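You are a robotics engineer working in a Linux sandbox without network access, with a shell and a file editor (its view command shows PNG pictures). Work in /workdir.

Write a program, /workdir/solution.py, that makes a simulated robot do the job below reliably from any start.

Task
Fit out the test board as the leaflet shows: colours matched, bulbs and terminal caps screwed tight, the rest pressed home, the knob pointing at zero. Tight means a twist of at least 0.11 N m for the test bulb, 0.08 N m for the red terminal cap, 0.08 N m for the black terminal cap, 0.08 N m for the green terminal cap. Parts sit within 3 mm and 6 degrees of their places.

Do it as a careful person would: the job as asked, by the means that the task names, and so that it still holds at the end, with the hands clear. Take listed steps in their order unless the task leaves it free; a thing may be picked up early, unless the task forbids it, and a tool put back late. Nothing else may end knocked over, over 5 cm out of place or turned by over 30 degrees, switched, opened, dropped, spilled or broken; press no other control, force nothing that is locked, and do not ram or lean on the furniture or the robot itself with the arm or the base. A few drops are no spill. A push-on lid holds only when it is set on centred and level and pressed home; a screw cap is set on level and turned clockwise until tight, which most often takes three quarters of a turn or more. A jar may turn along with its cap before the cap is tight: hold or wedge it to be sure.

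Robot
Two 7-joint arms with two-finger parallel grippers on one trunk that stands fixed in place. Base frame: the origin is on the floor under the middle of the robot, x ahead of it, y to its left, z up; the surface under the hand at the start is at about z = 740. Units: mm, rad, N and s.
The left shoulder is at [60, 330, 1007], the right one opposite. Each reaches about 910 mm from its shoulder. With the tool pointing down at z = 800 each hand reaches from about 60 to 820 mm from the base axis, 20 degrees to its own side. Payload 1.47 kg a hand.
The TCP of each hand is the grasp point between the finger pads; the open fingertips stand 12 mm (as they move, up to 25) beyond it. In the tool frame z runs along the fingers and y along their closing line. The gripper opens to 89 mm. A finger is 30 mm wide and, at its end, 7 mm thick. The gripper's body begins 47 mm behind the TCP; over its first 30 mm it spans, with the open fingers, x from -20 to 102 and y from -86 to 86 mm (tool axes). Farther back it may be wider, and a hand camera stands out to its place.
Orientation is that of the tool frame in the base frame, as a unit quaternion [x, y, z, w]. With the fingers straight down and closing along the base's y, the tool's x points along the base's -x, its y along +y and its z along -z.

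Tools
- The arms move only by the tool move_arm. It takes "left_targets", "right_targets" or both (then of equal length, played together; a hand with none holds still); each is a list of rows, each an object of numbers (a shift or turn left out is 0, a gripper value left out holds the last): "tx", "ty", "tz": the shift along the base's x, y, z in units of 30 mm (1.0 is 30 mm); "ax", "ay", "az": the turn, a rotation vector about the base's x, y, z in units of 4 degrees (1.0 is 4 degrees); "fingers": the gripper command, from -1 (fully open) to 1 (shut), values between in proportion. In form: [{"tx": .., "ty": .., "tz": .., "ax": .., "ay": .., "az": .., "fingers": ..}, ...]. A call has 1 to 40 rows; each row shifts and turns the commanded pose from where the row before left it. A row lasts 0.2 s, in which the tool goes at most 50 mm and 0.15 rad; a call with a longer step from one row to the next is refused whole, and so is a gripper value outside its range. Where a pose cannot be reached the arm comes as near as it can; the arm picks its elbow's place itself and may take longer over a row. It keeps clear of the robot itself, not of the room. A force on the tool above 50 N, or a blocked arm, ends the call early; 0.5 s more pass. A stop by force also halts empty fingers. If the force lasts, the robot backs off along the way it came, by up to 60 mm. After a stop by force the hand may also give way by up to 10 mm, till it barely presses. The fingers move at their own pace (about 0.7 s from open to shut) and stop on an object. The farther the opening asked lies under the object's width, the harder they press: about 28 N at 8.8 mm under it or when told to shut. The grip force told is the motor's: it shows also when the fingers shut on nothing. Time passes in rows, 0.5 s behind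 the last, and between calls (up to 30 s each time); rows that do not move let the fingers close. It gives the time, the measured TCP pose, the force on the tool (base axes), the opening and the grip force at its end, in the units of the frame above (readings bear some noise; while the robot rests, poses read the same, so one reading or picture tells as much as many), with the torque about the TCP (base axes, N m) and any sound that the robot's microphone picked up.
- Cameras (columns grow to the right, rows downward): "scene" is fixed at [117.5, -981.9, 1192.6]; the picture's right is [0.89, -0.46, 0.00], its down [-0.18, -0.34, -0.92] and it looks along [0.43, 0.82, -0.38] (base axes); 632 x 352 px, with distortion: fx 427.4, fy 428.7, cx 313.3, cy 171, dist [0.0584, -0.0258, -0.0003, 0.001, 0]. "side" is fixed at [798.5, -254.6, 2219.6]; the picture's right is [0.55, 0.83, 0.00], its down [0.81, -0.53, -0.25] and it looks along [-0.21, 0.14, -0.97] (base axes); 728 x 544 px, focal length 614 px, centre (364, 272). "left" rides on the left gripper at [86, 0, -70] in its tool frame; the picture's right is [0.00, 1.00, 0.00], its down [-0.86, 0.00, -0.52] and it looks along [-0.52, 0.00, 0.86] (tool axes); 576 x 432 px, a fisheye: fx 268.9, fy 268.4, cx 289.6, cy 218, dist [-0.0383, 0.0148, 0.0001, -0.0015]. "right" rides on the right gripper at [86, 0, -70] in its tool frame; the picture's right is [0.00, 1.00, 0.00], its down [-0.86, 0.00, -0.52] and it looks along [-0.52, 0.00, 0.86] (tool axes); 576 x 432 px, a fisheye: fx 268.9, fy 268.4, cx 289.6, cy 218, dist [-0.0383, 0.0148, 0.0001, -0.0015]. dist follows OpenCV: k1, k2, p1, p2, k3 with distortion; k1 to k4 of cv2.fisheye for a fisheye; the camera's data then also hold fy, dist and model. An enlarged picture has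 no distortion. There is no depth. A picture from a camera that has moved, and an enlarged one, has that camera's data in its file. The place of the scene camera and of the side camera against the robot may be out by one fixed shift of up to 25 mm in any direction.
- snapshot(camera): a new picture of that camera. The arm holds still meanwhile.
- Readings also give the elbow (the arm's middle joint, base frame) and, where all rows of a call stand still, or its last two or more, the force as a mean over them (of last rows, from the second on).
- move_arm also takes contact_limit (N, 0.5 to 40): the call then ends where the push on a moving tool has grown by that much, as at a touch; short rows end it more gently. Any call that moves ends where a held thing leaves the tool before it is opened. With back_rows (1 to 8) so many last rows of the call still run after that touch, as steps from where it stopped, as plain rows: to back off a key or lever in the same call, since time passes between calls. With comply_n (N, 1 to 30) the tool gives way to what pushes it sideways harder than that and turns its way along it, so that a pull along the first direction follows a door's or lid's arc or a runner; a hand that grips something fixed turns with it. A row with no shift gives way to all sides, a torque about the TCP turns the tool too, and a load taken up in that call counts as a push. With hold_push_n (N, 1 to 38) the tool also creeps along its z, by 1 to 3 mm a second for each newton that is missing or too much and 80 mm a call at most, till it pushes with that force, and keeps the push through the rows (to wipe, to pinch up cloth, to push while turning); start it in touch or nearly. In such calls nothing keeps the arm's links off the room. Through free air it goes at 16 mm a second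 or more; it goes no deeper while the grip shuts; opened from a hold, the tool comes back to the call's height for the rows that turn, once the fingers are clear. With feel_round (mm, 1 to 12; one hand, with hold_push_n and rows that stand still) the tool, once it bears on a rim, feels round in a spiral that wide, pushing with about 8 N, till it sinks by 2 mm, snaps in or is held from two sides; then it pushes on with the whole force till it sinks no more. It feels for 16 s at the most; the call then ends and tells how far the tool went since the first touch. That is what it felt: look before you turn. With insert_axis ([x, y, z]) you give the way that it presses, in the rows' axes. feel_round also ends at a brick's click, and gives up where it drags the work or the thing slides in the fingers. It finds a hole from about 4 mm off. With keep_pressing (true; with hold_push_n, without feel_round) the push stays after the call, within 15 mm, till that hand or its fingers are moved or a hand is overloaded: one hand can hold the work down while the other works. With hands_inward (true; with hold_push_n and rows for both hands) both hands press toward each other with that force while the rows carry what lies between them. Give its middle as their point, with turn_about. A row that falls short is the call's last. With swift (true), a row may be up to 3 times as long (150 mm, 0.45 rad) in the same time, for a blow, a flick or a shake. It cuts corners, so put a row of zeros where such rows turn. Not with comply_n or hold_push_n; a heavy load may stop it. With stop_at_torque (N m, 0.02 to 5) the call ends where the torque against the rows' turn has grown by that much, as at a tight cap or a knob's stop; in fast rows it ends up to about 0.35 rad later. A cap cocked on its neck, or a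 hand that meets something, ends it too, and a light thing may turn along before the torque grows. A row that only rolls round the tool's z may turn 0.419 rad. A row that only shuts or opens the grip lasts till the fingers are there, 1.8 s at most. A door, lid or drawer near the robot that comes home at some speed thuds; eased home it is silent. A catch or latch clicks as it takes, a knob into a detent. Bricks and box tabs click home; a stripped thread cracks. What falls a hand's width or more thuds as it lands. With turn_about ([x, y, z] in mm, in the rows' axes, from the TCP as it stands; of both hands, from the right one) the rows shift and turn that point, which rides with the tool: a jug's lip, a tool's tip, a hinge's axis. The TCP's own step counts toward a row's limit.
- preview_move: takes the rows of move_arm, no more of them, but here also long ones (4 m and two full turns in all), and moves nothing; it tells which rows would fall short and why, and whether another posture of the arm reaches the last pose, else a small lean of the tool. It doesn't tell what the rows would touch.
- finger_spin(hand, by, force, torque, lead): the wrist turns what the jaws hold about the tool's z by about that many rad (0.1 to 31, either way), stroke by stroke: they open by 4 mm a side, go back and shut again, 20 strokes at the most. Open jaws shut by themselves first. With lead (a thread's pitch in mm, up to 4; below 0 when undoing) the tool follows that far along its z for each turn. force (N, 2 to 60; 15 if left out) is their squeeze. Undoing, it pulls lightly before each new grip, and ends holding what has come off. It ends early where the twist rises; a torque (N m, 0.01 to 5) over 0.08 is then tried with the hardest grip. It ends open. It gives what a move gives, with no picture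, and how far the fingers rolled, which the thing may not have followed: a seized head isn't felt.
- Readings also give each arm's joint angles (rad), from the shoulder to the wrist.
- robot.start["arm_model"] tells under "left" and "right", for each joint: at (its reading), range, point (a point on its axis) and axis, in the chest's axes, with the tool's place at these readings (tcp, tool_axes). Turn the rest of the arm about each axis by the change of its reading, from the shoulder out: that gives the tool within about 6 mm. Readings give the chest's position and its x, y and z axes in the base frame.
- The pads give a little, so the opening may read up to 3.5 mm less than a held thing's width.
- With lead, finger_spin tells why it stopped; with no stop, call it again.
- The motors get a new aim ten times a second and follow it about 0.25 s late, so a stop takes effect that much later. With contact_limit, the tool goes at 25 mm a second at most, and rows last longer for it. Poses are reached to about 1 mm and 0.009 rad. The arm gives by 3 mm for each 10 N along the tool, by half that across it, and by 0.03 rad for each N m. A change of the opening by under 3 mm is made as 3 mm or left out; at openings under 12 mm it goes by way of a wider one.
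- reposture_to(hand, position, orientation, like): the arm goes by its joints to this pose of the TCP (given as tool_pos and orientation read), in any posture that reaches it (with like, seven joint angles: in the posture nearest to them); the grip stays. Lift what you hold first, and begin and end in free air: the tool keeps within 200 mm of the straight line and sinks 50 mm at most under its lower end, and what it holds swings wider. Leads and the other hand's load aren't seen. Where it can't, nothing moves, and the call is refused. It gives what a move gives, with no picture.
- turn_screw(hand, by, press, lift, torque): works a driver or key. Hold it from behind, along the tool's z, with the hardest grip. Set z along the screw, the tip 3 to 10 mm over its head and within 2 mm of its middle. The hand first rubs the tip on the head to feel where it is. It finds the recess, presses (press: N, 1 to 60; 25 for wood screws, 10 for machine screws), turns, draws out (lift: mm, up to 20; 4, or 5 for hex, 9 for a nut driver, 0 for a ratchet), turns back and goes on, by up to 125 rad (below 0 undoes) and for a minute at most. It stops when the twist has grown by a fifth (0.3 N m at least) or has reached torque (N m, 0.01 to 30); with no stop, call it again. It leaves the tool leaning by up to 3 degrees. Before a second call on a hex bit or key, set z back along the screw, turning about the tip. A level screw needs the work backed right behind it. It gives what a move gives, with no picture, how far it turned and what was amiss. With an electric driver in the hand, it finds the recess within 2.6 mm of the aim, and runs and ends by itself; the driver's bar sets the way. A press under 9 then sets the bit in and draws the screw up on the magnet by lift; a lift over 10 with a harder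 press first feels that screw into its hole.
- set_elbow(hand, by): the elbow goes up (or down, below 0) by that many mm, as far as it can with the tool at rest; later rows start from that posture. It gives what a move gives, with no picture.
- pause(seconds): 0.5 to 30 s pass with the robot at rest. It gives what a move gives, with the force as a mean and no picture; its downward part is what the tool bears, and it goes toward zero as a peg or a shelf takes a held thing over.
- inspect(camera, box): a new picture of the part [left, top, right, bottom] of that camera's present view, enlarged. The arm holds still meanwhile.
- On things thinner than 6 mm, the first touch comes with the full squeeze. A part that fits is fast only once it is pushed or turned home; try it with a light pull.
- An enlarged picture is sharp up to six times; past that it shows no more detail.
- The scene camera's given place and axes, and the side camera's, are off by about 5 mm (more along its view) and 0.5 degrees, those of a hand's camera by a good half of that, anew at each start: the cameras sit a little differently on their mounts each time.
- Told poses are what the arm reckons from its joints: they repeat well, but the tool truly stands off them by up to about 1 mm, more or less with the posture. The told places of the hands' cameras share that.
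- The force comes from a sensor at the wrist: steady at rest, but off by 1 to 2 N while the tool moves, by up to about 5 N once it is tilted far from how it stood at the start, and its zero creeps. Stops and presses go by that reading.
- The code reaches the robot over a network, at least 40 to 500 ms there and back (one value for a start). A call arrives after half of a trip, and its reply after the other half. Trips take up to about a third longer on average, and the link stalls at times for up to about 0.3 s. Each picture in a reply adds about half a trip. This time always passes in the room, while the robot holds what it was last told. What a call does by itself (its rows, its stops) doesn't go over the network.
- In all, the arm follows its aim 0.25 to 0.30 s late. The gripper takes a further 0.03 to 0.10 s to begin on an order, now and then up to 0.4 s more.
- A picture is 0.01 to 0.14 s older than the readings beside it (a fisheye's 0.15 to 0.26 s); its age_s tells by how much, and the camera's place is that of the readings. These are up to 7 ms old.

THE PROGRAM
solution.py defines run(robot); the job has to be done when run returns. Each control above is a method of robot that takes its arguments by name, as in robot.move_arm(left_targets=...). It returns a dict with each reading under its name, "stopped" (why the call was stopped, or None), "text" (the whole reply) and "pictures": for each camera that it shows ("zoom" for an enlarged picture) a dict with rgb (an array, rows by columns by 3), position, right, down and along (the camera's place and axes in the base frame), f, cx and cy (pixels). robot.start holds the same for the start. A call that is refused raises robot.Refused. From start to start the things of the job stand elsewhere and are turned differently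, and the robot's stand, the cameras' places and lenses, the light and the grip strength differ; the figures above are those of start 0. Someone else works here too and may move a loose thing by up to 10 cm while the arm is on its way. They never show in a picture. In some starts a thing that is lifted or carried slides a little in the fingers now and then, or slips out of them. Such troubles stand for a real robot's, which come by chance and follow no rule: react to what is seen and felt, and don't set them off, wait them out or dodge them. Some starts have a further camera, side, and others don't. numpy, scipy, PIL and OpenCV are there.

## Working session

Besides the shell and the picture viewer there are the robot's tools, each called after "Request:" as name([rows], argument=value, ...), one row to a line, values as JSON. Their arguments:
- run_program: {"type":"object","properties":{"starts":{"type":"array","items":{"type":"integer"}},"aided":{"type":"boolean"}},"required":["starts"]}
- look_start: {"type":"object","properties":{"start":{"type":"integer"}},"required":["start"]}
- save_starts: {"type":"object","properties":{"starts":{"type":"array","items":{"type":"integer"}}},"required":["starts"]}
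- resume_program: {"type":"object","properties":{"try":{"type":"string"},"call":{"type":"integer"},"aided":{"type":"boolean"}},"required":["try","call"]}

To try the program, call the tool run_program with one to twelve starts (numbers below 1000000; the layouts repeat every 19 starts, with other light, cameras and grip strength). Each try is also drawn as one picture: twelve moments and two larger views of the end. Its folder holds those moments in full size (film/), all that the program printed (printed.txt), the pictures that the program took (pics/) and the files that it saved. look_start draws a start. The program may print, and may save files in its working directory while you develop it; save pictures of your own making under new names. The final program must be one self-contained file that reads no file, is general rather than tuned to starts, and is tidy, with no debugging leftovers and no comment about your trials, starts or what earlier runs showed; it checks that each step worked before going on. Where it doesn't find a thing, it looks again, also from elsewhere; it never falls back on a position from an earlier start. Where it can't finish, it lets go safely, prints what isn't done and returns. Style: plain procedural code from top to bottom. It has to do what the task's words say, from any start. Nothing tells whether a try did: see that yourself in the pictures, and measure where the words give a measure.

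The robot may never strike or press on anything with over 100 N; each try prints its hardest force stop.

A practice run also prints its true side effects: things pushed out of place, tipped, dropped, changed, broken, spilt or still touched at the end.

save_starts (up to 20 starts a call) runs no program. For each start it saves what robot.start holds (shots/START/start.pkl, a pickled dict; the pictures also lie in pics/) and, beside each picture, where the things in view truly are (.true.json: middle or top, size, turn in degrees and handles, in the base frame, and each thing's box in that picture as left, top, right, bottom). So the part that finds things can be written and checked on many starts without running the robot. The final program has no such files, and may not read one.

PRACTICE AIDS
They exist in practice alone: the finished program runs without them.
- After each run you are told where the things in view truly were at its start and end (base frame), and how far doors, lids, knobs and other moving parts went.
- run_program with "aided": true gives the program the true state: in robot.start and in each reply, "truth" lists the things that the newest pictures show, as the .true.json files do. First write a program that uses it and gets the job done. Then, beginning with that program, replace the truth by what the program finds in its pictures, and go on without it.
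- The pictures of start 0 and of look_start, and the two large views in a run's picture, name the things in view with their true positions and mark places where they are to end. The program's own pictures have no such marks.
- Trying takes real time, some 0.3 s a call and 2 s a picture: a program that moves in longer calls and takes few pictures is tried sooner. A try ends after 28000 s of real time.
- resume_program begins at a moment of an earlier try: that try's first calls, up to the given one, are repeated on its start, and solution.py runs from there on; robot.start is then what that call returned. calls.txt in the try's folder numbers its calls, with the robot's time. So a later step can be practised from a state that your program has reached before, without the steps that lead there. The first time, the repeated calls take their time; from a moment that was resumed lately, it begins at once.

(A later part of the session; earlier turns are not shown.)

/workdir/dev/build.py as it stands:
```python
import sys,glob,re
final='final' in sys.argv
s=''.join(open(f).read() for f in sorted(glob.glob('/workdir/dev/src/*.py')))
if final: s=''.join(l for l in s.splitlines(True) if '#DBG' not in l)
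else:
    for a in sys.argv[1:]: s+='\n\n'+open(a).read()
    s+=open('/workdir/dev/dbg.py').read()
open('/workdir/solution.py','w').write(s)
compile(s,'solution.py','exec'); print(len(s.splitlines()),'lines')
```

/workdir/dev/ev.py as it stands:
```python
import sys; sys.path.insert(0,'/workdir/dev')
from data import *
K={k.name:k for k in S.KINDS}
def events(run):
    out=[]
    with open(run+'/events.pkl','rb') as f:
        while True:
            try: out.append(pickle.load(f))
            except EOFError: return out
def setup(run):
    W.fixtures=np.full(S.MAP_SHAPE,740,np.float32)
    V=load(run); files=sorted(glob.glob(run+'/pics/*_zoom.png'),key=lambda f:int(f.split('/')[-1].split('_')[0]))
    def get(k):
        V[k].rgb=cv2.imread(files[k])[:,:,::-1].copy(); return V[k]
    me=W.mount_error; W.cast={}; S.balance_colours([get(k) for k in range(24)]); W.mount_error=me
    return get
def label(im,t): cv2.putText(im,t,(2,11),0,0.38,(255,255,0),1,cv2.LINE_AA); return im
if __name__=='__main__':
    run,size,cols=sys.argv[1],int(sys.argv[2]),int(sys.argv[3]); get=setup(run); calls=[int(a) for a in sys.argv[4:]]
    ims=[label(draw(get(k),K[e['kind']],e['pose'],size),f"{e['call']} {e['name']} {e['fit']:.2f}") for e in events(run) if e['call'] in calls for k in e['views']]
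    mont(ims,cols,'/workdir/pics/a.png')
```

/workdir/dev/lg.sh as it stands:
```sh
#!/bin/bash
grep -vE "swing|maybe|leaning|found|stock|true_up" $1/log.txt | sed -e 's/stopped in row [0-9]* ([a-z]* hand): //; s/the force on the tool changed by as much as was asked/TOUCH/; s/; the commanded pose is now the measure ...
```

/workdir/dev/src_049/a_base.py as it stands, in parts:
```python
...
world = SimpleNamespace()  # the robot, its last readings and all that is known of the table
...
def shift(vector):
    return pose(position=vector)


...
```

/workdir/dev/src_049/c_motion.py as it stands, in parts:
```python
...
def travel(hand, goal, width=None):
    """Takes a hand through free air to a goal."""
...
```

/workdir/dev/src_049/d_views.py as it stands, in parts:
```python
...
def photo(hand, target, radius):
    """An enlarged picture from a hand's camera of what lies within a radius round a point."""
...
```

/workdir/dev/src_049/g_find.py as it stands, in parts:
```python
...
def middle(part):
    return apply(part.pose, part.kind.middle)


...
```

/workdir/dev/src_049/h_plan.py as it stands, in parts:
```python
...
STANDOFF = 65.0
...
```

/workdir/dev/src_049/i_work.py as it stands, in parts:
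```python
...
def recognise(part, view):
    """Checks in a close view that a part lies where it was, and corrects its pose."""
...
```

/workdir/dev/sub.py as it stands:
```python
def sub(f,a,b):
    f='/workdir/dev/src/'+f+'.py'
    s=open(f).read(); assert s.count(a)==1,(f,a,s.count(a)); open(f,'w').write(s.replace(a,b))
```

```bash
cd /workdir; grep -E "PICK|SETBACK|hover|PUT|SET |grip bulb|DRAG|left the|heard" runs/049_start356/log.txt | sed -E 's/ +/ /g' | awk -F'[][ ]' '$2>=346 && $2<=680' | cut -c1-150; grep table runs/049_start356/log.txt | sed -E 's/ +/ /g' | cut -c1-200; python3 dev/ev.py runs/049_start356 400 4 304 349 360 371
```

```text
[346 762] PICK bulb left carry [785.72 255.13 759.46] cost 52.61 z [ 0.23 -0.16 -0.96] w 74.57 89.00
[349 767] hover bulb fit 0.93 0.55 moved [ 0.13 -1.18 -0.11] [0.04 0.06 0.69]
[349 767] SETBACK the bulb is not where it was 
[357 780] PICK bulb left carry [786.14 254.42 759.43] cost 52.79 z [ 0.24 -0.15 -0.96] w 74.57 89.00
[360 788] hover bulb fit 1.12 0.52 moved [ 0.01 -0.4 -0.12] [ 0.05 0.14 -0.69]
[360 788] SETBACK the bulb is not where it was 
[368 799] PICK bulb left carry [786.32 254.76 759.55] cost 52.77 z [ 0.24 -0.15 -0.96] w 74.57 89.00
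[371 806] hover bulb fit 1.15 0.52 moved [-0.21 -0.39 -0.06] [ 0.02 -0.01 -1.01]
[371 806] SETBACK the bulb is not where it was 
[378 815] PICK bulb left carry [786.09 254.5 759.56] cost 52.78 z [ 0.24 -0.15 -0.96] w 74.57 89.00
[381 823] hover bulb fit 1.17 0.49 moved [-0.05 -0.65 -0.12] [-0.06 0.12 -0.9 ]
[381 823] SETBACK the bulb is not where it was 
[438 904] PICK bulb left carry [786.27 254.74 759.46] cost 52.77 z [ 0.24 -0.15 -0.96] w 74.57 89.00
[440 913] hover bulb fit 1.14 0.53 moved [ 0.08 -0.81 -0.11] [ 0.05 0.26 -0.42]
[440 913] SETBACK the bulb is not where it was 
[447 922] PICK bulb left carry [786.34 254.48 759.42] cost 52.86 z [ 0.24 -0.15 -0.96] w 74.57 89.00
[450 930] hover bulb fit 1.13 0.47 moved [ 0.14 -0.6 -0.04] [-0.07 0.25 0.33]
[450 930] SETBACK the bulb is not where it was 
[457 939] PICK bulb left carry [786.25 254.65 759.51] cost 52.78 z [ 0.24 -0.15 -0.96] w 74.57 89.00
[460 947] hover bulb fit 1.16 0.53 moved [-0.59 -0.13 -0.12] [ 0.06 0.12 -2.43]
[460 947] SETBACK the bulb is not where it was 
[467 956] PICK bulb left carry [786.26 254.65 759.43] cost 52.82 z [ 0.24 -0.15 -0.96] w 74.57 89.00
[470 963] hover bulb fit 1.17 0.50 moved [ 0.06 -0.66 -0.06] [-0.09 0.16 0.54]
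[470 963] SETBACK the bulb is not where it was 
[527 1045] PICK bulb left rough [786.14 254.55 759.39] cost 22.93 z [ 0.26 -0. -0.97] w 28.37 42.37
[530 1059] hover bulb fit 1.17 0.65 moved [-3.57 -0.83 -0.3 ] [-0.03 0.53 -2.38]
[534 1068] > move_arm left {} [739.2 248.4 819. ] F [-0.3, -0.8, -0.2] w 0.00 stopped in row 4 (left hand): the held thing left the tool; the commande
[534 1068] SETBACK the bulb slipped out of the fingers 
[541 1078] PICK bulb left carry [779.34 258.16 759.49] cost 35.86 z [ 0.03 -0.2 -0.98] w 25.92 37.92
[544 1084] hover bulb fit 1.13 1.27 moved [-0.28 -0.5 -0.07] [ 0.01 -0.09 -0.19]
[548 1093] grip bulb left 1 fit 1.31 foot moved [0.1 0. 1.43] turned [-0. -0.01 -0. ] 
[548 1093] PUT bulb left [350. 32.6 752.65] z [-0. 0.02 -1. ]
[552 1100] grip bulb left 1 fit 1.51 foot moved [0.36 0. 1.75] turned [-0. 0.44 -0. ] 
[555 1108] PICK bulb right side [350. -4. 759.76] cost 10.22 z [-0. -0.19 -0.98] w 26.00 44.00
[559 1116] hover bulb fit 1.13 0.85 moved [ 1.27 -0.15 -0.45] [ 0.43 0.13 -0.52]
[567 1132] grip bulb right 2 fit 0.61 foot moved [ 1.28 -0.14 2.29] turned [-0.09 0.18 -0.66] SLID
[573 1143] grip bulb left 2 fit 0.70 foot moved [ 1.09 -0.13 -1.66] turned [ 0.28 0.39 -0.03] 
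[573 1143] SET bulb left [598.85 5.63 778.39] cost 0.04
[576 1150] grip bulb left 1 fit 0.99 foot moved [-0.36 0.09 0.06] turned [-0.1 -0.22 0. ] 
[587 1165] grip bulb left 1 fit 0.77 foot moved [-1.26 -0.04 0.11] turned [ 0.04 -1.3 -0. ] 
[597 1266] PICK black capacitor left carry [699.02 302.35 752.23] cost 19.42 z [-0. 0. -1.] w 24.91 42.91
[600 1270] hover black capacitor fit 1.02 1.11 moved [ 0.2 0.81 -0.02] [-35.47 5.59 -0.1 ]
[604 1278] PUT black capacitor left [350. 14.5 752.32] z [-0. -0. -1.]
[611 1294] PICK black capacitor right side [350. -4. 752.32] cost 7.47 z [ 0. -0. -1.] w 25.00 43.00
[614 1301] hover black capacitor fit 1.02 1.26 moved [ 1.02 -1.03 0.05] [ -0.25 -16.09 -0.06]
[628 1329] SET black capacitor left [530.73 93.54 785.99] cost 0.25
[642 1352] > move_arm left {} [529.6 94.1 837.4] F [3.7, -1.8, 11.7] w 24.80 heard: snap
[650 1364] PICK yellow capacitor left side [ 381.46 -159.28 753.9 ] cost 16.52 z [ 0. 0. -1.] w 27.00 34.00
[653 1368] hover yellow capacitor fit 1.04 1.19 moved [-1.69 -1.02 -0.12] [ 1.39 4.11 -0.5 ]
[657 1376] SETBACK the yellow capacitor could not be picked up 
[664 1384] PICK yellow capacitor left side [ 382.24 -158.79 753.5 ] cost 27.86 z [ 0.25 0.1 -0.96] w 26.90 40.90
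[667 1390] hover yellow capacitor fit 1.10 1.17 moved [-1.42 -0.14 0.03] [ 0.46 -0.09 0.31]
[680 1417] SET yellow capacitor right [530.81 37.54 785.99] cost 0.14
[50 70] table 294.00 996.00 -658.00 546.00 leaflet [ 737.47 -184. 761.82 236. ] racks [array([515.2 , 284.94, 284.44, 168.55]), array([ 701.83, -335.53, 104.61, 140.11])]
[70 107] table 296.00 994.00 -656.00 546.00 leaflet [ 734.78 -184. 763.51 234. ] racks [array([516.59, 283.59, 286.36, 169.63]), array([ 699.24, -336.06, 106. , 143.41])]
[195 397] table 294.00 994.00 -656.00 546.00 leaflet [ 734.21 -184. 763.68 252. ] racks [array([525.05, 303.35, 303.76, 200.99]), array([ 699.97, -335.14, 104.22, 141. ])]
[438 904] table 296.00 994.00 -656.00 546.00 leaflet [ 734.71 -184. 764.79 252. ] racks [array([525.07, 303.25, 303.28, 199.57]), array([ 700.75, -333.61, 101.65, 136.73])]
[527 1045] table 296.00 994.00 -656.00 546.00 leaflet [ 733.52 -184. 765.69 258. ] racks [array([525.61, 303.41, 302.59, 199.39]), array([ 700.19, -333.98, 104.8 , 137.15])]
```

View /workdir/pics/a.png

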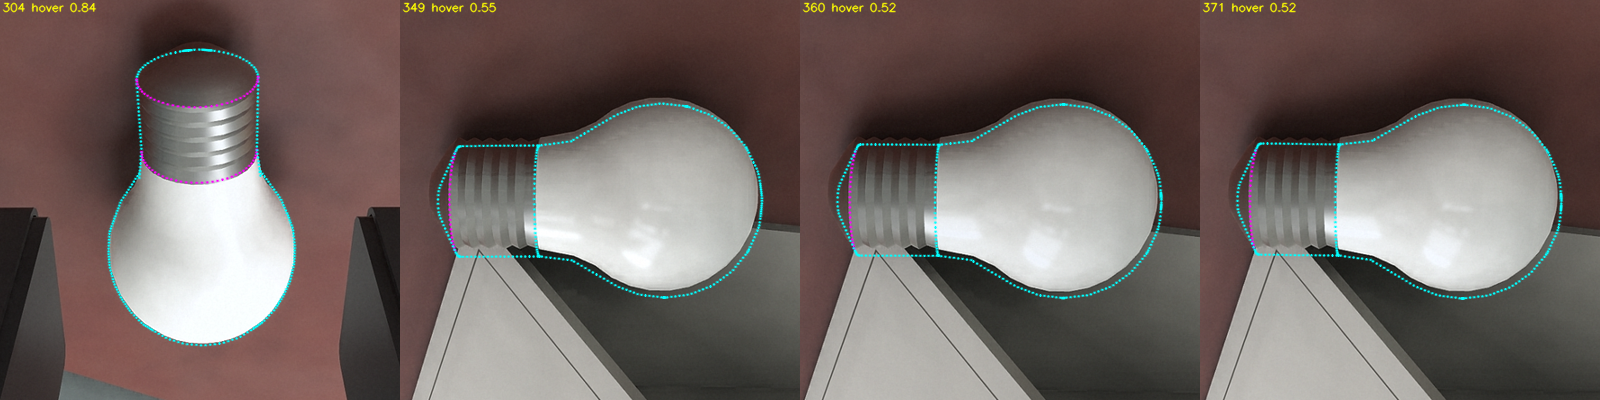

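```bash
cd /workdir/dev; python3 - <<'E'
from sub import sub
sub('i_work','''        travel(hand, planned @ grasp.tool @ shift(-STANDOFF * Z), grasp.gap)
    except Setback:
        world.failed_grasps.append(planned @ grasp.tool)
        raise
    recognise(part, photo(hand, middle(part), part.kind.radius + 20))
''','''        travel(hand, planned @ grasp.tool @ shift(-STANDOFF * Z), grasp.gap)
        recognise(part, photo(hand, middle(part), part.kind.radius + 20))
    except Setback:
        world.failed_grasps.append(planned @ grasp.tool)
        raise
''')
sub('i_work','''    setbacks, last_survey = 0, world.surveys + 4
''','''    setbacks, last_survey, world.failed_grasps = 0, world.surveys + 4, []
''')
E
cd ..; bash dev/lg.sh runs/049_start356 | grep -vE "pins|bore|examine|stock" | awk -F'[][ ]' '$2>=70 && $2<=150' | cut -c1-150 | head -40; grep -E "found black cap" runs/049_start356/log.txt | sed -E 's/ +/ /g'| cut -c1-120; echo; bash dev/lg.sh runs/049_start337 | grep -vE "pins|bore|examine|stock" | awk -F'[][ ]' '$2>=70 && $2<=200' | cut -c1-170 | grep -E "HOLD|PICK|rocked|table" | head
```

```text
[70 107] table 296.00 994.00 -656.00 546.00 leaflet [ 734.78 -184. 763.51 234. ] racks [array([516.59, 283.59, 286.36, 169.63]), array([ 699.24, -336.
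[76 143] HOLD [[ 0.8 0. -0.6 ]
[80 164] right {cl5} [534.4 288. 784.4] F [0.7, 0.8, 0.5] w 0.00 TOUCH
[91 178] PICK black capacitor left axial [659.62 307.16 774.57] cost 6.10 z [ 0. 0. -1.] w 24.92 38.92
[94 183] hover black capacitor fit 0.80 0.83 moved [-1.32 -0.73 0.16] [ 0.01 0.08 -90.36]
[95 188] left {cl5} [657.8 305.7 803. ] F [-0.1, -0.2, 0.0] w 38.80 
[99 203] rocked [661.3 308.9 808.1] [ 3.7 1.2 -19.2] [535.3 287.7 784.4] [ 3. -0.4 28.4]
[106 223] rocked [660.6 308.1 811.9] [ 2.2 1.2 -19.3] [537.4 287. 785.4] [ 4.5 -0.6 30.4]
[113 243] rocked [661.2 307.5 813.6] [ 2.3 0.9 -19.4] [537.7 287.3 786.6] [ 5.5 0.4 29.6]
[120 264] rocked [659.1 307.1 806.9] [ -1.7 1.4 -18.2] [532.4 289.5 784. ] [-0.1 0.6 28.8]
[127 284] rocked [660.9 305.7 813.4] [ 2.4 0.1 -20.2] [537.6 288. 787.3] [ 5.5 1. 30.5]
[143 320] SETBACK the black capacitor has to be taken otherwise 
[70 107] found black capacitor [658.71 261.55 774.34] axis [ 0. -0.01 1. ] share 0.59 fit 0.56
[76 143] found black capacitor [659.62 307.16 774.57] axis [-0. -0. 1.] share 0.66 fit 0.80
[141 303] found black capacitor [699.02 302.35 752.23] axis [ 0.99 -0.15 -0. ] share 0.75 fit 1.02

[75 160] HOLD [[ 0.8 0. -0.6 ]
[90 197] PICK black capacitor left axial [658.72 323.31 774.45] cost 3.11 z [ 0. 0. -1.] w 24.92 36.92
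[98 233] rocked [662.1 323.9 816. ] [ 0.1 -0.5 -14.8] [536. 290.5 784. ] [ 3.2 -1. 27.2]
[105 256] rocked [660.1 325.3 811.4] [-2.7 2.3 -9.2] [535.2 290.6 784.1] [ 2.3 -1.2 27.5]
[112 277] rocked [660.3 324.2 809.8] [ -1.5 -0.6 -14.8] [534. 291.3 784.2] [ 0.9 -1.2 28.1]
[119 298] rocked [660.1 323.7 810.2] [ -1.8 1.8 -13.7] [536.1 290.4 784.3] [ 4.3 -0.1 26.9]
[126 320] rocked [658.9 323. 809.5] [ -2.1 -1.1 -15.5] [531.8 292.7 784.3] [-1.4 -0.8 28.8]
[133 340] rocked [661.4 323. 817. ] [ 0.6 -0.1 0.1] [533.7 290.9 784.2] [ 0.4 -2. 28. ]
```

```bash
cd /workdir; python3 dev/build.py; OMP_NUM_THREADS=1 python3 dev/dry.py 0 9 2>&1 | cut -c1-120; python3 dev/build.py final; python3 dev/lint.py; cp solution.py dev/final_050.py; rm -rf dev/src_050; cp -r dev/src dev/src_050
```

```text
2450 lines
0 calls 316 time 797 cpu 23 []
Setback: the link had to be dragged free
9 calls 350 time 886 cpu 34 []
2358 lines
unused top: ['run']
twice: []
attrs never read: set()
2359 lines; longest 120 over 120: 0
724 # Bounds of log(red / green), log(green / blue) and log brightness.
741     red, green, blue = np.moveaxis(np.log(rgb[..., :3] + np.float32(4)), -1, 0)
```

Request:
run_program(starts=[345,347,348,349,351,352,353,354,355,357,358,359])

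```text
start 345: the program ran to its end; ended at 1768 s after 763 calls; force stops 1, the hardest at 50 N; side effects: none; picture: runs/050_start345/film.png
truly, at the start (base frame, mm): test bulb middle [729.0, 316.0, 759.0], turned -168.0 degrees; test bulb middle [610.0, 185.0, 782.0], turned -90.0 degrees; fuse carrier middle [427.0, -464.0, 752.0], turned 122.0 degrees; fuse carrier middle [593.0, -575.0, 752.0], turned -87.0 degrees; black capacitor middle [461.0, 410.0, 752.0], turned 97.0 degrees; shorting link middle [746.0, 179.0, 746.0], turned 119.0 degrees; yellow capacitor middle [327.0, 50.0, 753.0], turned 143.0 degrees; shorting link middle [579.0, 339.0, 746.0], turned 112.0 degrees; blue capacitor middle [463.0, 107.0, 755.0], turned -89.0 degrees; shorting link middle [371.0, 385.0, 746.0], turned -159.0 degrees; red capacitor middle [321.0, 257.0, 756.0], turned 27.0 degrees; shorting link middle [334.0, 146.0, 746.0], turned -152.0 degrees; regulator knob middle [504.0, -447.0, 749.0], turned -100.0 degrees; orange lens middle [380.0, -372.0, 748.0], turned -155.0 degrees; green lens middle [376.0, -334.0, 748.0], turned 146.0 degrees; red terminal cap middle [347.0, -285.0, 749.0], turned 33.0 degrees
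truly, at the end (base frame, mm): test bulb middle [599.0, -45.0, 816.0], turned 38.0 degrees; test bulb middle [599.0, 35.0, 816.0], turned -86.0 degrees; fuse carrier middle [596.0, -195.0, 796.0], turned 90.0 degrees; fuse carrier middle [597.0, -250.0, 796.0], turned 90.0 degrees; black capacitor middle [531.0, 43.0, 805.0], turned 90.0 degrees; shorting link middle [467.0, -69.0, 793.0], turned 90.0 degrees; yellow capacitor middle [531.0, -13.0, 807.0], turned 90.0 degrees; shorting link middle [447.0, 43.0, 793.0], turned 90.0 degrees; blue capacitor middle [531.0, -69.0, 808.0], turned 90.0 degrees; shorting link middle [448.0, -125.0, 793.0], turned -90.0 degrees; red capacitor middle [531.0, -125.0, 810.0], turned -90.0 degrees; shorting link middle [467.0, -13.0, 793.0], turned -90.0 degrees; regulator knob middle [517.0, -199.0, 786.0], turned -89.0 degrees; orange lens middle [537.0, -261.0, 783.0], turned -100.0 degrees; green lens middle [499.0, -261.0, 783.0], turned 176.0 degrees; red terminal cap middle [451.0, -177.0, 791.0], turned 39.0 degrees
The board is fitted out.

start 347: the program ran to its end; ended at 1914 s after 786 calls; force stops 0; side effects: none; picture: runs/050_start347/film.png
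truly, at the start (base frame, mm): test bulb middle [701.0, 327.0, 759.0], turned 106.0 degrees; test bulb middle [612.0, 217.0, 759.0], turned 49.0 degrees; fuse carrier middle [585.0, -514.0, 752.0], turned 58.0 degrees; fuse carrier middle [344.0, -332.0, 752.0], turned 151.0 degrees; black capacitor middle [740.0, 197.0, 752.0], turned -163.0 degrees; shorting link middle [360.0, 101.0, 746.0], turned 61.0 degrees; yellow capacitor middle [683.0, 418.0, 753.0], turned -89.0 degrees; shorting link middle [416.0, 216.0, 746.0], turned -34.0 degrees; blue capacitor middle [363.0, 13.0, 755.0], turned 95.0 degrees; shorting link middle [392.0, 478.0, 746.0], turned -146.0 degrees; red capacitor middle [526.0, 497.0, 756.0], turned 111.0 degrees; shorting link middle [342.0, 388.0, 746.0], turned 121.0 degrees; regulator knob middle [484.0, -317.0, 749.0], turned 73.0 degrees; orange lens middle [360.0, -89.0, 748.0], turned -173.0 degrees; green lens middle [573.0, -239.0, 748.0], turned -157.0 degrees; red terminal cap middle [347.0, -252.0, 749.0], turned 175.0 degrees
truly, at the end (base frame, mm): test bulb middle [599.0, 135.0, 816.0], turned -41.0 degrees; test bulb middle [599.0, 55.0, 816.0], turned 127.0 degrees; fuse carrier middle [596.0, -150.0, 796.0], turned 90.0 degrees; fuse carrier middle [596.0, -95.0, 796.0], turned 90.0 degrees; black capacitor middle [531.0, 143.0, 805.0], turned 90.0 degrees; shorting link middle [447.0, 143.0, 793.0], turned -90.0 degrees; yellow capacitor middle [531.0, 87.0, 807.0], turned 90.0 degrees; shorting link middle [466.0, 31.0, 793.0], turned -90.0 degrees; blue capacitor middle [531.0, 31.0, 808.0], turned 90.0 degrees; shorting link middle [466.0, 87.0, 793.0], turned 91.0 degrees; red capacitor middle [531.0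, -25.0, 810.0], turned 90.0 degrees; shorting link middle [448.0, -25.0, 793.0], turned -90.0 degrees; regulator knob middle [517.0, -99.0, 786.0], turned -91.0 degrees; orange lens middle [537.0, -161.0, 783.0], turned -145.0 degrees; green lens middle [499.0, -161.0, 783.0], turned 175.0 degrees; red terminal cap middle [451.0, -77.0, 791.0], turned 177.0 degrees
Setback: the bulb has to be taken otherwise
Setback: the bulb has to be taken otherwise
Setback: the bulb slipped out of the fingers
The board is fitted out.

start 348: the program ran to its end; ended at 1701 s after 756 calls; force stops 1, the hardest at 50 N; side effects: none; picture: runs/050_start348/film.png
truly, at the start (base frame, mm): test bulb middle [560.0, 325.0, 782.0], turned -90.0 degrees; test bulb middle [701.0, 272.0, 759.0], turned 29.0 degrees; fuse carrier middle [311.0, -230.0, 752.0], turned 30.0 degrees; fuse carrier middle [536.0, -513.0, 752.0], turned 99.0 degrees; black capacitor middle [521.0, 432.0, 752.0], turned 160.0 degrees; shorting link middle [413.0, 159.0, 746.0], turned -106.0 degrees; yellow capacitor middle [305.0, 408.0, 753.0], turned 61.0 degrees; shorting link middle [288.0, 307.0, 746.0], turned 1.0 degrees; blue capacitor middle [440.0, 423.0, 755.0], turned 139.0 degrees; shorting link middle [699.0, 142.0, 746.0], turned 92.0 degrees; red capacitor middle [311.0, 151.0, 756.0], turned -118.0 degrees; shorting link middle [243.0, -94.0, 746.0], turned -173.0 degrees; regulator knob middle [356.0, -385.0, 749.0], turned -116.0 degrees; orange lens middle [542.0, -286.0, 748.0], turned 175.0 degrees; green lens middle [295.0, -379.0, 748.0], turned 96.0 degrees; red terminal cap middle [381.0, -297.0, 749.0], turned 61.0 degrees
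truly, at the end (base frame, mm): test bulb middle [549.0, 85.0, 816.0], turned -110.0 degrees; test bulb middle [549.0, 5.0, 816.0], turned 14.0 degrees; fuse carrier middle [547.0, -145.0, 796.0], turned 90.0 degrees; fuse carrier middle [547.0, -200.0, 797.0], turned 90.0 degrees; black capacitor middle [481.0, 93.0, 805.0], turned 90.0 degrees; shorting link middle [398.0, -75.0, 793.0], turned -91.0 degrees; yellow capacitor middle [481.0, 37.0, 807.0], turned -90.0 degrees; shorting link middle [417.0, -19.0, 793.0], turned -90.0 degrees; blue capacitor middle [481.0, -19.0, 808.0], turned 90.0 degrees; shorting link middle [416.0, 37.0, 793.0], turned 90.0 degrees; red capacitor middle [481.0, -75.0, 810.0], turned -90.0 degrees; shorting link middle [397.0, 93.0, 793.0], turned 89.0 degrees; regulator knob middle [467.0, -149.0, 786.0], turned -91.0 degrees; orange lens middle [487.0, -211.0, 783.0], turned 147.0 degrees; green lens middle [449.0, -211.0, 783.0], turned 63.0 degrees; red terminal cap middle [401.0, -127.0, 791.0], turned 65.0 degrees
The board is fitted out.

start 349: the program ran to its end; ended at 1834 s after 825 calls; force stops 1, the hardest at 50 N; side effects: none; picture: runs/050_start349/film.png
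truly, at the start (base frame, mm): test bulb middle [739.0, 583.0, 759.0], turned -154.0 degrees; test bulb middle [660.0, 385.0, 782.0], turned -90.0 degrees; fuse carrier middle [745.0, -139.0, 752.0], turned -22.0 degrees; fuse carrier middle [628.0, -386.0, 752.0], turned -176.0 degrees; black capacitor middle [396.0, 461.0, 752.0], turned -71.0 degrees; shorting link middle [414.0, 299.0, 746.0], turned -102.0 degrees; yellow capacitor middle [419.0, 52.0, 753.0], turned -97.0 degrees; shorting link middle [378.0, 384.0, 746.0], turned 44.0 degrees; blue capacitor middle [425.0, 225.0, 755.0], turned -111.0 degrees; shorting link middle [731.0, 328.0, 746.0], turned 74.0 degrees; red capacitor middle [468.0, 553.0, 756.0], turned 127.0 degrees; shorting link middle [727.0, 175.0, 746.0], turned 143.0 degrees; regulator knob middle [542.0, -297.0, 749.0], turned 94.0 degrees; orange lens middle [496.0, -252.0, 748.0], turned 27.0 degrees; green lens middle [447.0, -162.0, 748.0], turned 74.0 degrees; red terminal cap middle [415.0, -209.0, 749.0], turned -72.0 degrees
truly, at the end (base frame, mm): test bulb middle [649.0, 155.0, 816.0], turned -127.0 degrees; test bulb middle [649.0, 235.0, 816.0], turned -81.0 degrees; fuse carrier middle [647.0, -50.0, 796.0], turned 90.0 degrees; fuse carrier middle [646.0, 5.0, 796.0], turned -90.0 degrees; black capacitor middle [581.0, 243.0, 805.0], turned -90.0 degrees; shorting link middle [516.0, 187.0, 793.0], turned 90.0 degrees; yellow capacitor middle [581.0, 187.0, 807.0], turned -90.0 degrees; shorting link middle [516.0, 131.0, 793.0], turned 89.0 degrees; blue capacitor middle [581.0, 132.0, 808.0], turned -90.0 degrees; shorting link middle [497.0, 75.0, 793.0], turned -90.0 degrees; red capacitor middle [581.0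, 75.0, 810.0], turned 90.0 degrees; shorting link middle [497.0, 243.0, 793.0], turned -91.0 degrees; regulator knob middle [567.0, 1.0, 786.0], turned -90.0 degrees; orange lens middle [587.0, -61.0, 783.0], turned 59.0 degrees; green lens middle [549.0, -61.0, 783.0], turned 105.0 degrees; red terminal cap middle [501.0, 23.0, 791.0], turned -68.0 degrees
Setback: the black capacitor is not where it was
The board is fitted out.

start 351: the program ran to its end; ended at 1872 s after 835 calls; force stops 0; side effects: none; picture: runs/050_start351/film.png
truly, at the start (base frame, mm): test bulb middle [586.0, 373.0, 759.0], turned 166.0 degrees; test bulb middle [710.0, 185.0, 782.0], turned -90.0 degrees; fuse carrier middle [662.0, -323.0, 752.0], turned -21.0 degrees; fuse carrier middle [459.0, -184.0, 752.0], turned -6.0 degrees; black capacitor middle [570.0, 131.0, 752.0], turned 87.0 degrees; shorting link middle [820.0, 228.0, 746.0], turned -123.0 degrees; yellow capacitor middle [627.0, 129.0, 753.0], turned 116.0 degrees; shorting link middle [846.0, 157.0, 746.0], turned 150.0 degrees; blue capacitor middle [450.0, 113.0, 755.0], turned -2.0 degrees; shorting link middle [766.0, 117.0, 746.0], turned -109.0 degrees; red capacitor middle [412.0, 39.0, 756.0], turned 105.0 degrees; shorting link middle [836.0, 70.0, 746.0], turned 149.0 degrees; regulator knob middle [598.0, -436.0, 749.0], turned -74.0 degrees; orange lens middle [469.0, -288.0, 748.0], turned -107.0 degrees; green lens middle [442.0, -328.0, 748.0], turned -145.0 degrees; red terminal cap middle [516.0, -332.0, 749.0], turned -114.0 degrees
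truly, at the end (base frame, mm): test bulb middle [699.0, -45.0, 816.0], turned 10.0 degrees; test bulb middle [699.0, 35.0, 816.0], turned -82.0 degrees; fuse carrier middle [697.0, -250.0, 796.0], turned 90.0 degrees; fuse carrier middle [696.0, -195.0, 796.0], turned 90.0 degrees; black capacitor middle [631.0, 43.0, 805.0], turned -90.0 degrees; shorting link middle [567.0, -13.0, 793.0], turned -91.0 degrees; yellow capacitor middle [631.0, -13.0, 807.0], turned 90.0 degrees; shorting link middle [547.0, 43.0, 793.0], turned -90.0 degrees; blue capacitor middle [631.0, -68.0, 808.0], turned -90.0 degrees; shorting link middle [548.0, -125.0, 793.0], turned -91.0 degrees; red capacitor middle [631.0, -125.0, 810.0], turned 90.0 degrees; shorting link middle [567.0, -69.0, 793.0], turned -90.0 degrees; regulator knob middle [617.0, -199.0, 786.0], turned -91.0 degrees; orange lens middle [637.0, -261.0, 783.0], turned -136.0 degrees; green lens middle [599.0, -261.0, 783.0], turned -116.0 degrees; red terminal cap middle [551.0, -177.0, 791.0], turned -118.0 degrees
Setback: the link had to be left to find its own rest
Setback: the link had to be dragged free
The board is fitted out.

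start 352: the program ran to its end; ended at 1696 s after 784 calls; force stops 0; side effects: none; picture: runs/050_start352/film.png
truly, at the start (base frame, mm): test bulb middle [510.0, 325.0, 782.0], turned -90.0 degrees; test bulb middle [591.0, 153.0, 759.0], turned 43.0 degrees; fuse carrier middle [572.0, -285.0, 752.0], turned -84.0 degrees; fuse carrier middle [602.0, -135.0, 752.0], turned 12.0 degrees; black capacitor middle [373.0, 154.0, 752.0], turned -27.0 degrees; shorting link middle [413.0, 407.0, 746.0], turned -75.0 degrees; yellow capacitor middle [675.0, 285.0, 753.0], turned -142.0 degrees; shorting link middle [240.0, 315.0, 746.0], turned -78.0 degrees; blue capacitor middle [596.0, 261.0, 755.0], turned -93.0 degrees; shorting link middle [263.0, 35.0, 746.0], turned 40.0 degrees; red capacitor middle [232.0, 418.0, 756.0], turned -84.0 degrees; shorting link middle [501.0, 178.0, 746.0], turned 38.0 degrees; regulator knob middle [351.0, -394.0, 749.0], turned 79.0 degrees; orange lens middle [245.0, -166.0, 748.0], turned -135.0 degrees; green lens middle [613.0, -365.0, 748.0], turned 129.0 degrees; red terminal cap middle [278.0, -370.0, 749.0], turned -97.0 degrees
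truly, at the end (base frame, mm): test bulb middle [499.0, 85.0, 816.0], turned -112.0 degrees; test bulb middle [499.0, 5.0, 816.0], turned 95.0 degrees; fuse carrier middle [498.0, -145.0, 796.0], turned -90.0 degrees; fuse carrier middle [496.0, -200.0, 797.0], turned -90.0 degrees; black capacitor middle [431.0, 93.0, 805.0], turned -90.0 degrees; shorting link middle [366.0, 37.0, 793.0], turned 90.0 degrees; yellow capacitor middle [431.0, 37.0, 807.0], turned 90.0 degrees; shorting link middle [367.0, -19.0, 793.0], turned -89.0 degrees; blue capacitor middle [431.0, -19.0, 808.0], turned 90.0 degrees; shorting link middle [347.0, 93.0, 793.0], turned -90.0 degrees; red capacitor middle [431.0, -75.0, 810.0], turned -90.0 degrees; shorting link middle [348.0, -75.0, 793.0], turned -90.0 degrees; regulator knob middle [417.0, -149.0, 786.0], turned -89.0 degrees; orange lens middle [437.0, -211.0, 783.0], turned -103.0 degrees; green lens middle [399.0, -211.0, 783.0], turned 128.0 degrees; red terminal cap middle [351.0, -127.0, 791.0], turned -64.0 degrees
Setback: the bulb is not where it was
The board is fitted out.

start 353: the program ran to its end; ended at 2070 s after 885 calls; force stops 1, the hardest at 50 N; side effects: none; picture: runs/050_start353/film.png
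truly, at the start (base frame, mm): test bulb middle [684.0, 473.0, 759.0], turned -114.0 degrees; test bulb middle [633.0, 231.0, 758.0], turned -149.0 degrees; fuse carrier middle [760.0, -61.0, 752.0], turned 63.0 degrees; fuse carrier middle [471.0, -407.0, 752.0], turned 51.0 degrees; black capacitor middle [756.0, 337.0, 752.0], turned -100.0 degrees; shorting link middle [426.0, 205.0, 746.0], turned 15.0 degrees; yellow capacitor middle [503.0, 452.0, 753.0], turned -53.0 degrees; shorting link middle [367.0, 408.0, 746.0], turned -130.0 degrees; blue capacitor middle [418.0, 509.0, 755.0], turned 32.0 degrees; shorting link middle [762.0, 139.0, 746.0], turned 5.0 degrees; red capacitor middle [568.0, 480.0, 756.0], turned -89.0 degrees; shorting link middle [415.0, 418.0, 746.0], turned 43.0 degrees; regulator knob middle [574.0, -328.0, 749.0], turned -78.0 degrees; orange lens middle [672.0, -454.0, 748.0], turned -162.0 degrees; green lens middle [765.0, -129.0, 748.0], turned 153.0 degrees; red terminal cap middle [491.0, -271.0, 749.0], turned -47.0 degrees
truly, at the end (base frame, mm): test bulb middle [649.0, 135.0, 816.0], turned -56.0 degrees; test bulb middle [649.0, 55.0, 816.0], turned -14.0 degrees; fuse carrier middle [646.0, -150.0, 796.0], turned 90.0 degrees; fuse carrier middle [646.0, -95.0, 796.0], turned 90.0 degrees; black capacitor middle [581.0, 143.0, 805.0], turned 90.0 degrees; shorting link middle [497.0, 143.0, 793.0], turned -90.0 degrees; yellow capacitor middle [581.0, 87.0, 807.0], turned 90.0 degrees; shorting link middle [516.0, 31.0, 793.0], turned -90.0 degrees; blue capacitor middle [581.0, 31.0, 808.0], turned 90.0 degrees; shorting link middle [516.0, 87.0, 793.0], turned -89.0 degrees; red capacitor middle [581.0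, -25.0, 810.0], turned 90.0 degrees; shorting link middle [498.0, -25.0, 793.0], turned 90.0 degrees; regulator knob middle [567.0, -99.0, 786.0], turned -90.0 degrees; orange lens middle [587.0, -161.0, 783.0], turned -159.0 degrees; green lens middle [549.0, -161.0, 783.0], turned 120.0 degrees; red terminal cap middle [501.0, -77.0, 791.0], turned -10.0 degrees
Setback: the bulb is not where it was
Setback: the bulb slipped out of the fingers
Setback: the link slipped out of the fingers
The board is fitted out.

start 354: the program ran to its end; ended at 1758 s after 823 calls; force stops 0; side effects: none; picture: runs/050_start354/film.png
truly, at the start (base frame, mm): test bulb middle [518.0, 280.0, 759.0], turned 161.0 degrees; test bulb middle [720.0, 225.0, 758.0], turned -85.0 degrees; fuse carrier middle [491.0, -435.0, 752.0], turned 1.0 degrees; fuse carrier middle [619.0, -417.0, 752.0], turned -160.0 degrees; black capacitor middle [373.0, 420.0, 752.0], turned -5.0 degrees; shorting link middle [871.0, 305.0, 746.0], turned 128.0 degrees; yellow capacitor middle [392.0, 36.0, 753.0], turned -67.0 degrees; shorting link middle [610.0, 254.0, 746.0], turned -168.0 degrees; blue capacitor middle [594.0, 555.0, 755.0], turned -41.0 degrees; shorting link middle [787.0, 398.0, 746.0], turned -72.0 degrees; red capacitor middle [416.0, 232.0, 756.0], turned 156.0 degrees; shorting link middle [808.0, 283.0, 746.0], turned 148.0 degrees; regulator knob middle [482.0, -336.0, 749.0], turned -43.0 degrees; orange lens middle [538.0, -225.0, 748.0], turned 0.0 degrees; green lens middle [600.0, -186.0, 748.0], turned -174.0 degrees; red terminal cap middle [411.0, -48.0, 749.0], turned -29.0 degrees
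truly, at the end (base frame, mm): test bulb middle [649.0, 105.0, 816.0], turned -40.0 degrees; test bulb middle [649.0, 185.0, 816.0], turned 17.0 degrees; fuse carrier middle [647.0, -100.0, 796.0], turned 90.0 degrees; fuse carrier middle [646.0, -45.0, 796.0], turned -90.0 degrees; black capacitor middle [581.0, 194.0, 805.0], turned -90.0 degrees; shorting link middle [516.0, 81.0, 793.0], turned -90.0 degrees; yellow capacitor middle [581.0, 137.0, 807.0], turned -90.0 degrees; shorting link middle [497.0, 25.0, 793.0], turned -90.0 degrees; blue capacitor middle [581.0, 81.0, 808.0], turned 90.0 degrees; shorting link middle [516.0, 137.0, 793.0], turned -90.0 degrees; red capacitor middle [581.0, 25.0, 810.0], turned -90.0 degrees; shorting link middle [497.0, 193.0, 793.0], turned 90.0 degrees; regulator knob middle [567.0, -49.0, 786.0], turned -90.0 degrees; orange lens middle [587.0, -111.0, 783.0], turned 0.0 degrees; green lens middle [549.0, -111.0, 783.0], turned -115.0 degrees; red terminal cap middle [501.0, -27.0, 791.0], turned -24.0 degrees
Setback: the link had to be dragged free
The board is fitted out.

start 355: the program ran to its end; ended at 2071 s after 1038 calls; force stops 0; side effects: none; picture: runs/050_start355/film.png
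truly, at the start (base frame, mm): test bulb middle [660.0, 275.0, 782.0], turned -90.0 degrees; test bulb middle [802.0, 245.0, 759.0], turned 83.0 degrees; fuse carrier middle [405.0, -596.0, 752.0], turned 59.0 degrees; fuse carrier middle [425.0, -203.0, 752.0], turned -14.0 degrees; black capacitor middle [361.0, 222.0, 752.0], turned 80.0 degrees; shorting link middle [507.0, 127.0, 746.0], turned 36.0 degrees; yellow capacitor middle [494.0, 417.0, 753.0], turned 152.0 degrees; shorting link middle [435.0, 129.0, 746.0], turned 167.0 degrees; blue capacitor middle [435.0, 8.0, 755.0], turned 92.0 degrees; shorting link middle [400.0, 76.0, 746.0], turned 90.0 degrees; red capacitor middle [574.0, 406.0, 756.0], turned -83.0 degrees; shorting link middle [401.0, -72.0, 746.0], turned -40.0 degrees; regulator knob middle [490.0, -411.0, 749.0], turned 82.0 degrees; orange lens middle [615.0, -529.0, 748.0], turned -165.0 degrees; green lens middle [444.0, -432.0, 748.0], turned -100.0 degrees; red terminal cap middle [518.0, -322.0, 749.0], turned 144.0 degrees
truly, at the end (base frame, mm): test bulb middle [649.0, 35.0, 816.0], turned -113.0 degrees; test bulb middle [649.0, -45.0, 816.0], turned 36.0 degrees; fuse carrier middle [647.0, -250.0, 796.0], turned 90.0 degrees; fuse carrier middle [646.0, -195.0, 796.0], turned 90.0 degrees; black capacitor middle [581.0, 43.0, 805.0], turned -90.0 degrees; shorting link middle [498.0, -125.0, 793.0], turned -90.0 degrees; yellow capacitor middle [581.0, -13.0, 807.0], turned 90.0 degrees; shorting link middle [517.0, -69.0, 793.0], turned -90.0 degrees; blue capacitor middle [581.0, -68.0, 808.0], turned 90.0 degrees; shorting link middle [517.0, -13.0, 793.0], turned -91.0 degrees; red capacitor middle [581.0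, -125.0, 810.0], turned 90.0 degrees; shorting link middle [497.0, 43.0, 793.0], turned 90.0 degrees; regulator knob middle [567.0, -199.0, 786.0], turned -89.0 degrees; orange lens middle [587.0, -261.0, 783.0], turned -101.0 degrees; green lens middle [549.0, -261.0, 783.0], turned -41.0 degrees; red terminal cap middle [501.0, -177.0, 791.0], turned 122.0 degrees
Setback: the link could not be picked up
Setback: the link slipped out of the fingers
Setback: the link has to be taken otherwise
Setback: the link did not go in
Setback: the link is not held as it should be
Setback: the link had to be left to find its own rest
Setback: the link has to be taken otherwise
Setback: the link is not fast in its seat
Setback: the link is not fast in its seat
Setback: the right hand was stopped on its way
Setback: the link slipped out of the fingers
Setback: the link has to be taken otherwise
The board is fitted out.

start 357: the program ran to its end; ended at 1819 s after 833 calls; force stops 0; side effects: none; picture: runs/050_start357/film.png
truly, at the start (base frame, mm): test bulb middle [888.0, 260.0, 759.0], turned 64.0 degrees; test bulb middle [746.0, 212.0, 759.0], turned -111.0 degrees; fuse carrier middle [550.0, -445.0, 752.0], turned -166.0 degrees; fuse carrier middle [572.0, -231.0, 754.0], turned -45.0 degrees; black capacitor middle [544.0, 441.0, 752.0], turned 20.0 degrees; shorting link middle [412.0, 170.0, 746.0], turned 16.0 degrees; yellow capacitor middle [780.0, 430.0, 753.0], turned -76.0 degrees; shorting link middle [701.0, 462.0, 746.0], turned -74.0 degrees; blue capacitor middle [628.0, 482.0, 755.0], turned 158.0 degrees; shorting link middle [367.0, 385.0, 746.0], turned -44.0 degrees; red capacitor middle [401.0, 86.0, 756.0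], turned -15.0 degrees; shorting link middle [444.0, 486.0, 746.0], turned 23.0 degrees; regulator knob middle [547.0, -375.0, 749.0], turned -98.0 degrees; orange lens middle [477.0, -393.0, 748.0], turned -162.0 degrees; green lens middle [730.0, -27.0, 748.0], turned 92.0 degrees; red terminal cap middle [390.0, -114.0, 749.0], turned 124.0 degrees
truly, at the end (base frame, mm): test bulb middle [649.0, 55.0, 816.0], turned 3.0 degrees; test bulb middle [649.0, 135.0, 816.0], turned 5.0 degrees; fuse carrier middle [646.0, -95.0, 796.0], turned 90.0 degrees; fuse carrier middle [646.0, -150.0, 797.0], turned 90.0 degrees; black capacitor middle [581.0, 143.0, 805.0], turned -90.0 degrees; shorting link middle [517.0, 87.0, 793.0], turned -89.0 degrees; yellow capacitor middle [581.0, 87.0, 807.0], turned 90.0 degrees; shorting link middle [516.0, 31.0, 793.0], turned 90.0 degrees; blue capacitor middle [581.0, 30.0, 808.0], turned 90.0 degrees; shorting link middle [498.0, -25.0, 793.0], turned 90.0 degrees; red capacitor middle [581.0, -25.0, 810.0], turned -90.0 degrees; shorting link middle [497.0, 143.0, 793.0], turned 91.0 degrees; regulator knob middle [567.0, -99.0, 786.0], turned -89.0 degrees; orange lens middle [587.0, -161.0, 783.0], turned 48.0 degrees; green lens middle [549.0, -161.0, 783.0], turned 91.0 degrees; red terminal cap middle [501.0, -77.0, 791.0], turned 129.0 degrees
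Setback: the bulb slipped out of the fingers
Setback: the blue capacitor did not go in
The board is fitted out.

start 358: the program ran to its end; ended at 1705 s after 793 calls; force stops 1, the hardest at 50 N; side effects: none; picture: runs/050_start358/film.png
truly, at the start (base frame, mm): test bulb middle [751.0, 330.0, 759.0], turned 10.0 degrees; test bulb middle [624.0, 114.0, 758.0], turned -104.0 degrees; fuse carrier middle [646.0, -94.0, 752.0], turned 78.0 degrees; fuse carrier middle [707.0, -308.0, 752.0], turned -143.0 degrees; black capacitor middle [459.0, 492.0, 752.0], turned 143.0 degrees; shorting link middle [643.0, 289.0, 746.0], turned 166.0 degrees; yellow capacitor middle [299.0, 158.0, 753.0], turned 32.0 degrees; shorting link middle [291.0, 306.0, 746.0], turned 45.0 degrees; blue capacitor middle [560.0, 454.0, 755.0], turned 19.0 degrees; shorting link middle [321.0, 456.0, 746.0], turned -16.0 degrees; red capacitor middle [589.0, 207.0, 756.0], turned -44.0 degrees; shorting link middle [312.0, -56.0, 746.0], turned -119.0 degrees; regulator knob middle [362.0, -332.0, 749.0], turned 149.0 degrees; orange lens middle [358.0, -388.0, 748.0], turned 98.0 degrees; green lens middle [458.0, -411.0, 748.0], turned -162.0 degrees; red terminal cap middle [303.0, -229.0, 749.0], turned -20.0 degrees
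truly, at the end (base frame, mm): test bulb middle [549.0, 135.0, 816.0], turned 16.0 degrees; test bulb middle [549.0, 55.0, 816.0], turned -13.0 degrees; fuse carrier middle [547.0, -150.0, 796.0], turned 90.0 degrees; fuse carrier middle [547.0, -95.0, 796.0], turned -90.0 degrees; black capacitor middle [481.0, 143.0, 805.0], turned 90.0 degrees; shorting link middle [416.0, 87.0, 793.0], turned 90.0 degrees; yellow capacitor middle [481.0, 88.0, 807.0], turned -90.0 degrees; shorting link middle [416.0, 31.0, 793.0], turned -89.0 degrees; blue capacitor middle [481.0, 31.0, 808.0], turned 90.0 degrees; shorting link middle [398.0, -25.0, 793.0], turned -90.0 degrees; red capacitor middle [481.0, -25.0, 810.0], turned 90.0 degrees; shorting link middle [397.0, 143.0, 793.0], turned 90.0 degrees; regulator knob middle [467.0, -99.0, 786.0], turned -89.0 degrees; orange lens middle [487.0, -161.0, 783.0], turned -50.0 degrees; green lens middle [449.0, -161.0, 783.0], turned -175.0 degrees; red terminal cap middle [401.0, -77.0, 791.0], turned -13.0 degrees
Setback: the right hand was stopped on its way
Setback: the link slipped out of the fingers
Setback: the right hand was stopped on its way
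Setback: the green lens slipped out of the fingers
The board is fitted out.

start 359: the program ran to its end; ended at 2159 s after 890 calls; force stops 0; side effects: none; picture: runs/050_start359/film.png
truly, at the start (base frame, mm): test bulb middle [789.0, 284.0, 759.0], turned 91.0 degrees; test bulb middle [617.0, 212.0, 758.0], turned -83.0 degrees; fuse carrier middle [367.0, -239.0, 752.0], turned 61.0 degrees; fuse carrier middle [560.0, -473.0, 752.0], turned -20.0 degrees; black capacitor middle [347.0, 124.0, 752.0], turned 86.0 degrees; shorting link middle [665.0, 453.0, 746.0], turned -35.0 degrees; yellow capacitor middle [706.0, 119.0, 753.0], turned 145.0 degrees; shorting link middle [510.0, 221.0, 746.0], turned 45.0 degrees; blue capacitor middle [333.0, 268.0, 755.0], turned 84.0 degrees; shorting link middle [422.0, 198.0, 746.0], turned -153.0 degrees; red capacitor middle [482.0, 505.0, 756.0], turned -71.0 degrees; shorting link middle [353.0, 199.0, 746.0], turned 131.0 degrees; regulator knob middle [442.0, -293.0, 749.0], turned -86.0 degrees; orange lens middle [709.0, -174.0, 748.0], turned -172.0 degrees; green lens middle [757.0, -332.0, 748.0], turned -115.0 degrees; red terminal cap middle [576.0, -210.0, 749.0], turned -11.0 degrees
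truly, at the end (base frame, mm): test bulb middle [599.0, 135.0, 816.0], turned -71.0 degrees; test bulb middle [599.0, 55.0, 816.0], turned -35.0 degrees; fuse carrier middle [596.0, -95.0, 796.0], turned 90.0 degrees; fuse carrier middle [596.0, -150.0, 796.0], turned 90.0 degrees; black capacitor middle [531.0, 143.0, 805.0], turned -90.0 degrees; shorting link middle [466.0, 87.0, 793.0], turned 90.0 degrees; yellow capacitor middle [531.0, 87.0, 807.0], turned 90.0 degrees; shorting link middle [467.0, 31.0, 793.0], turned -90.0 degrees; blue capacitor middle [531.0, 31.0, 808.0], turned -90.0 degrees; shorting link middle [447.0, -25.0, 793.0], turned -89.0 degrees; red capacitor middle [531.0, -25.0, 810.0], turned 90.0 degrees; shorting link middle [448.0, 143.0, 793.0], turned -90.0 degrees; regulator knob middle [517.0, -99.0, 786.0], turned -90.0 degrees; orange lens middle [537.0, -161.0, 783.0], turned -79.0 degrees; green lens middle [499.0, -161.0, 783.0], turned -86.0 degrees; red terminal cap middle [451.0, -77.0, 791.0], turned -90.0 degrees
Setback: the link had to be dragged free
Setback: the link had to be dragged free
Setback: the link could not be picked up
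Setback: the link could not be picked up
Setback: the link could not be picked up
Setback: the link had to be dragged free
The board is fitted out.
```

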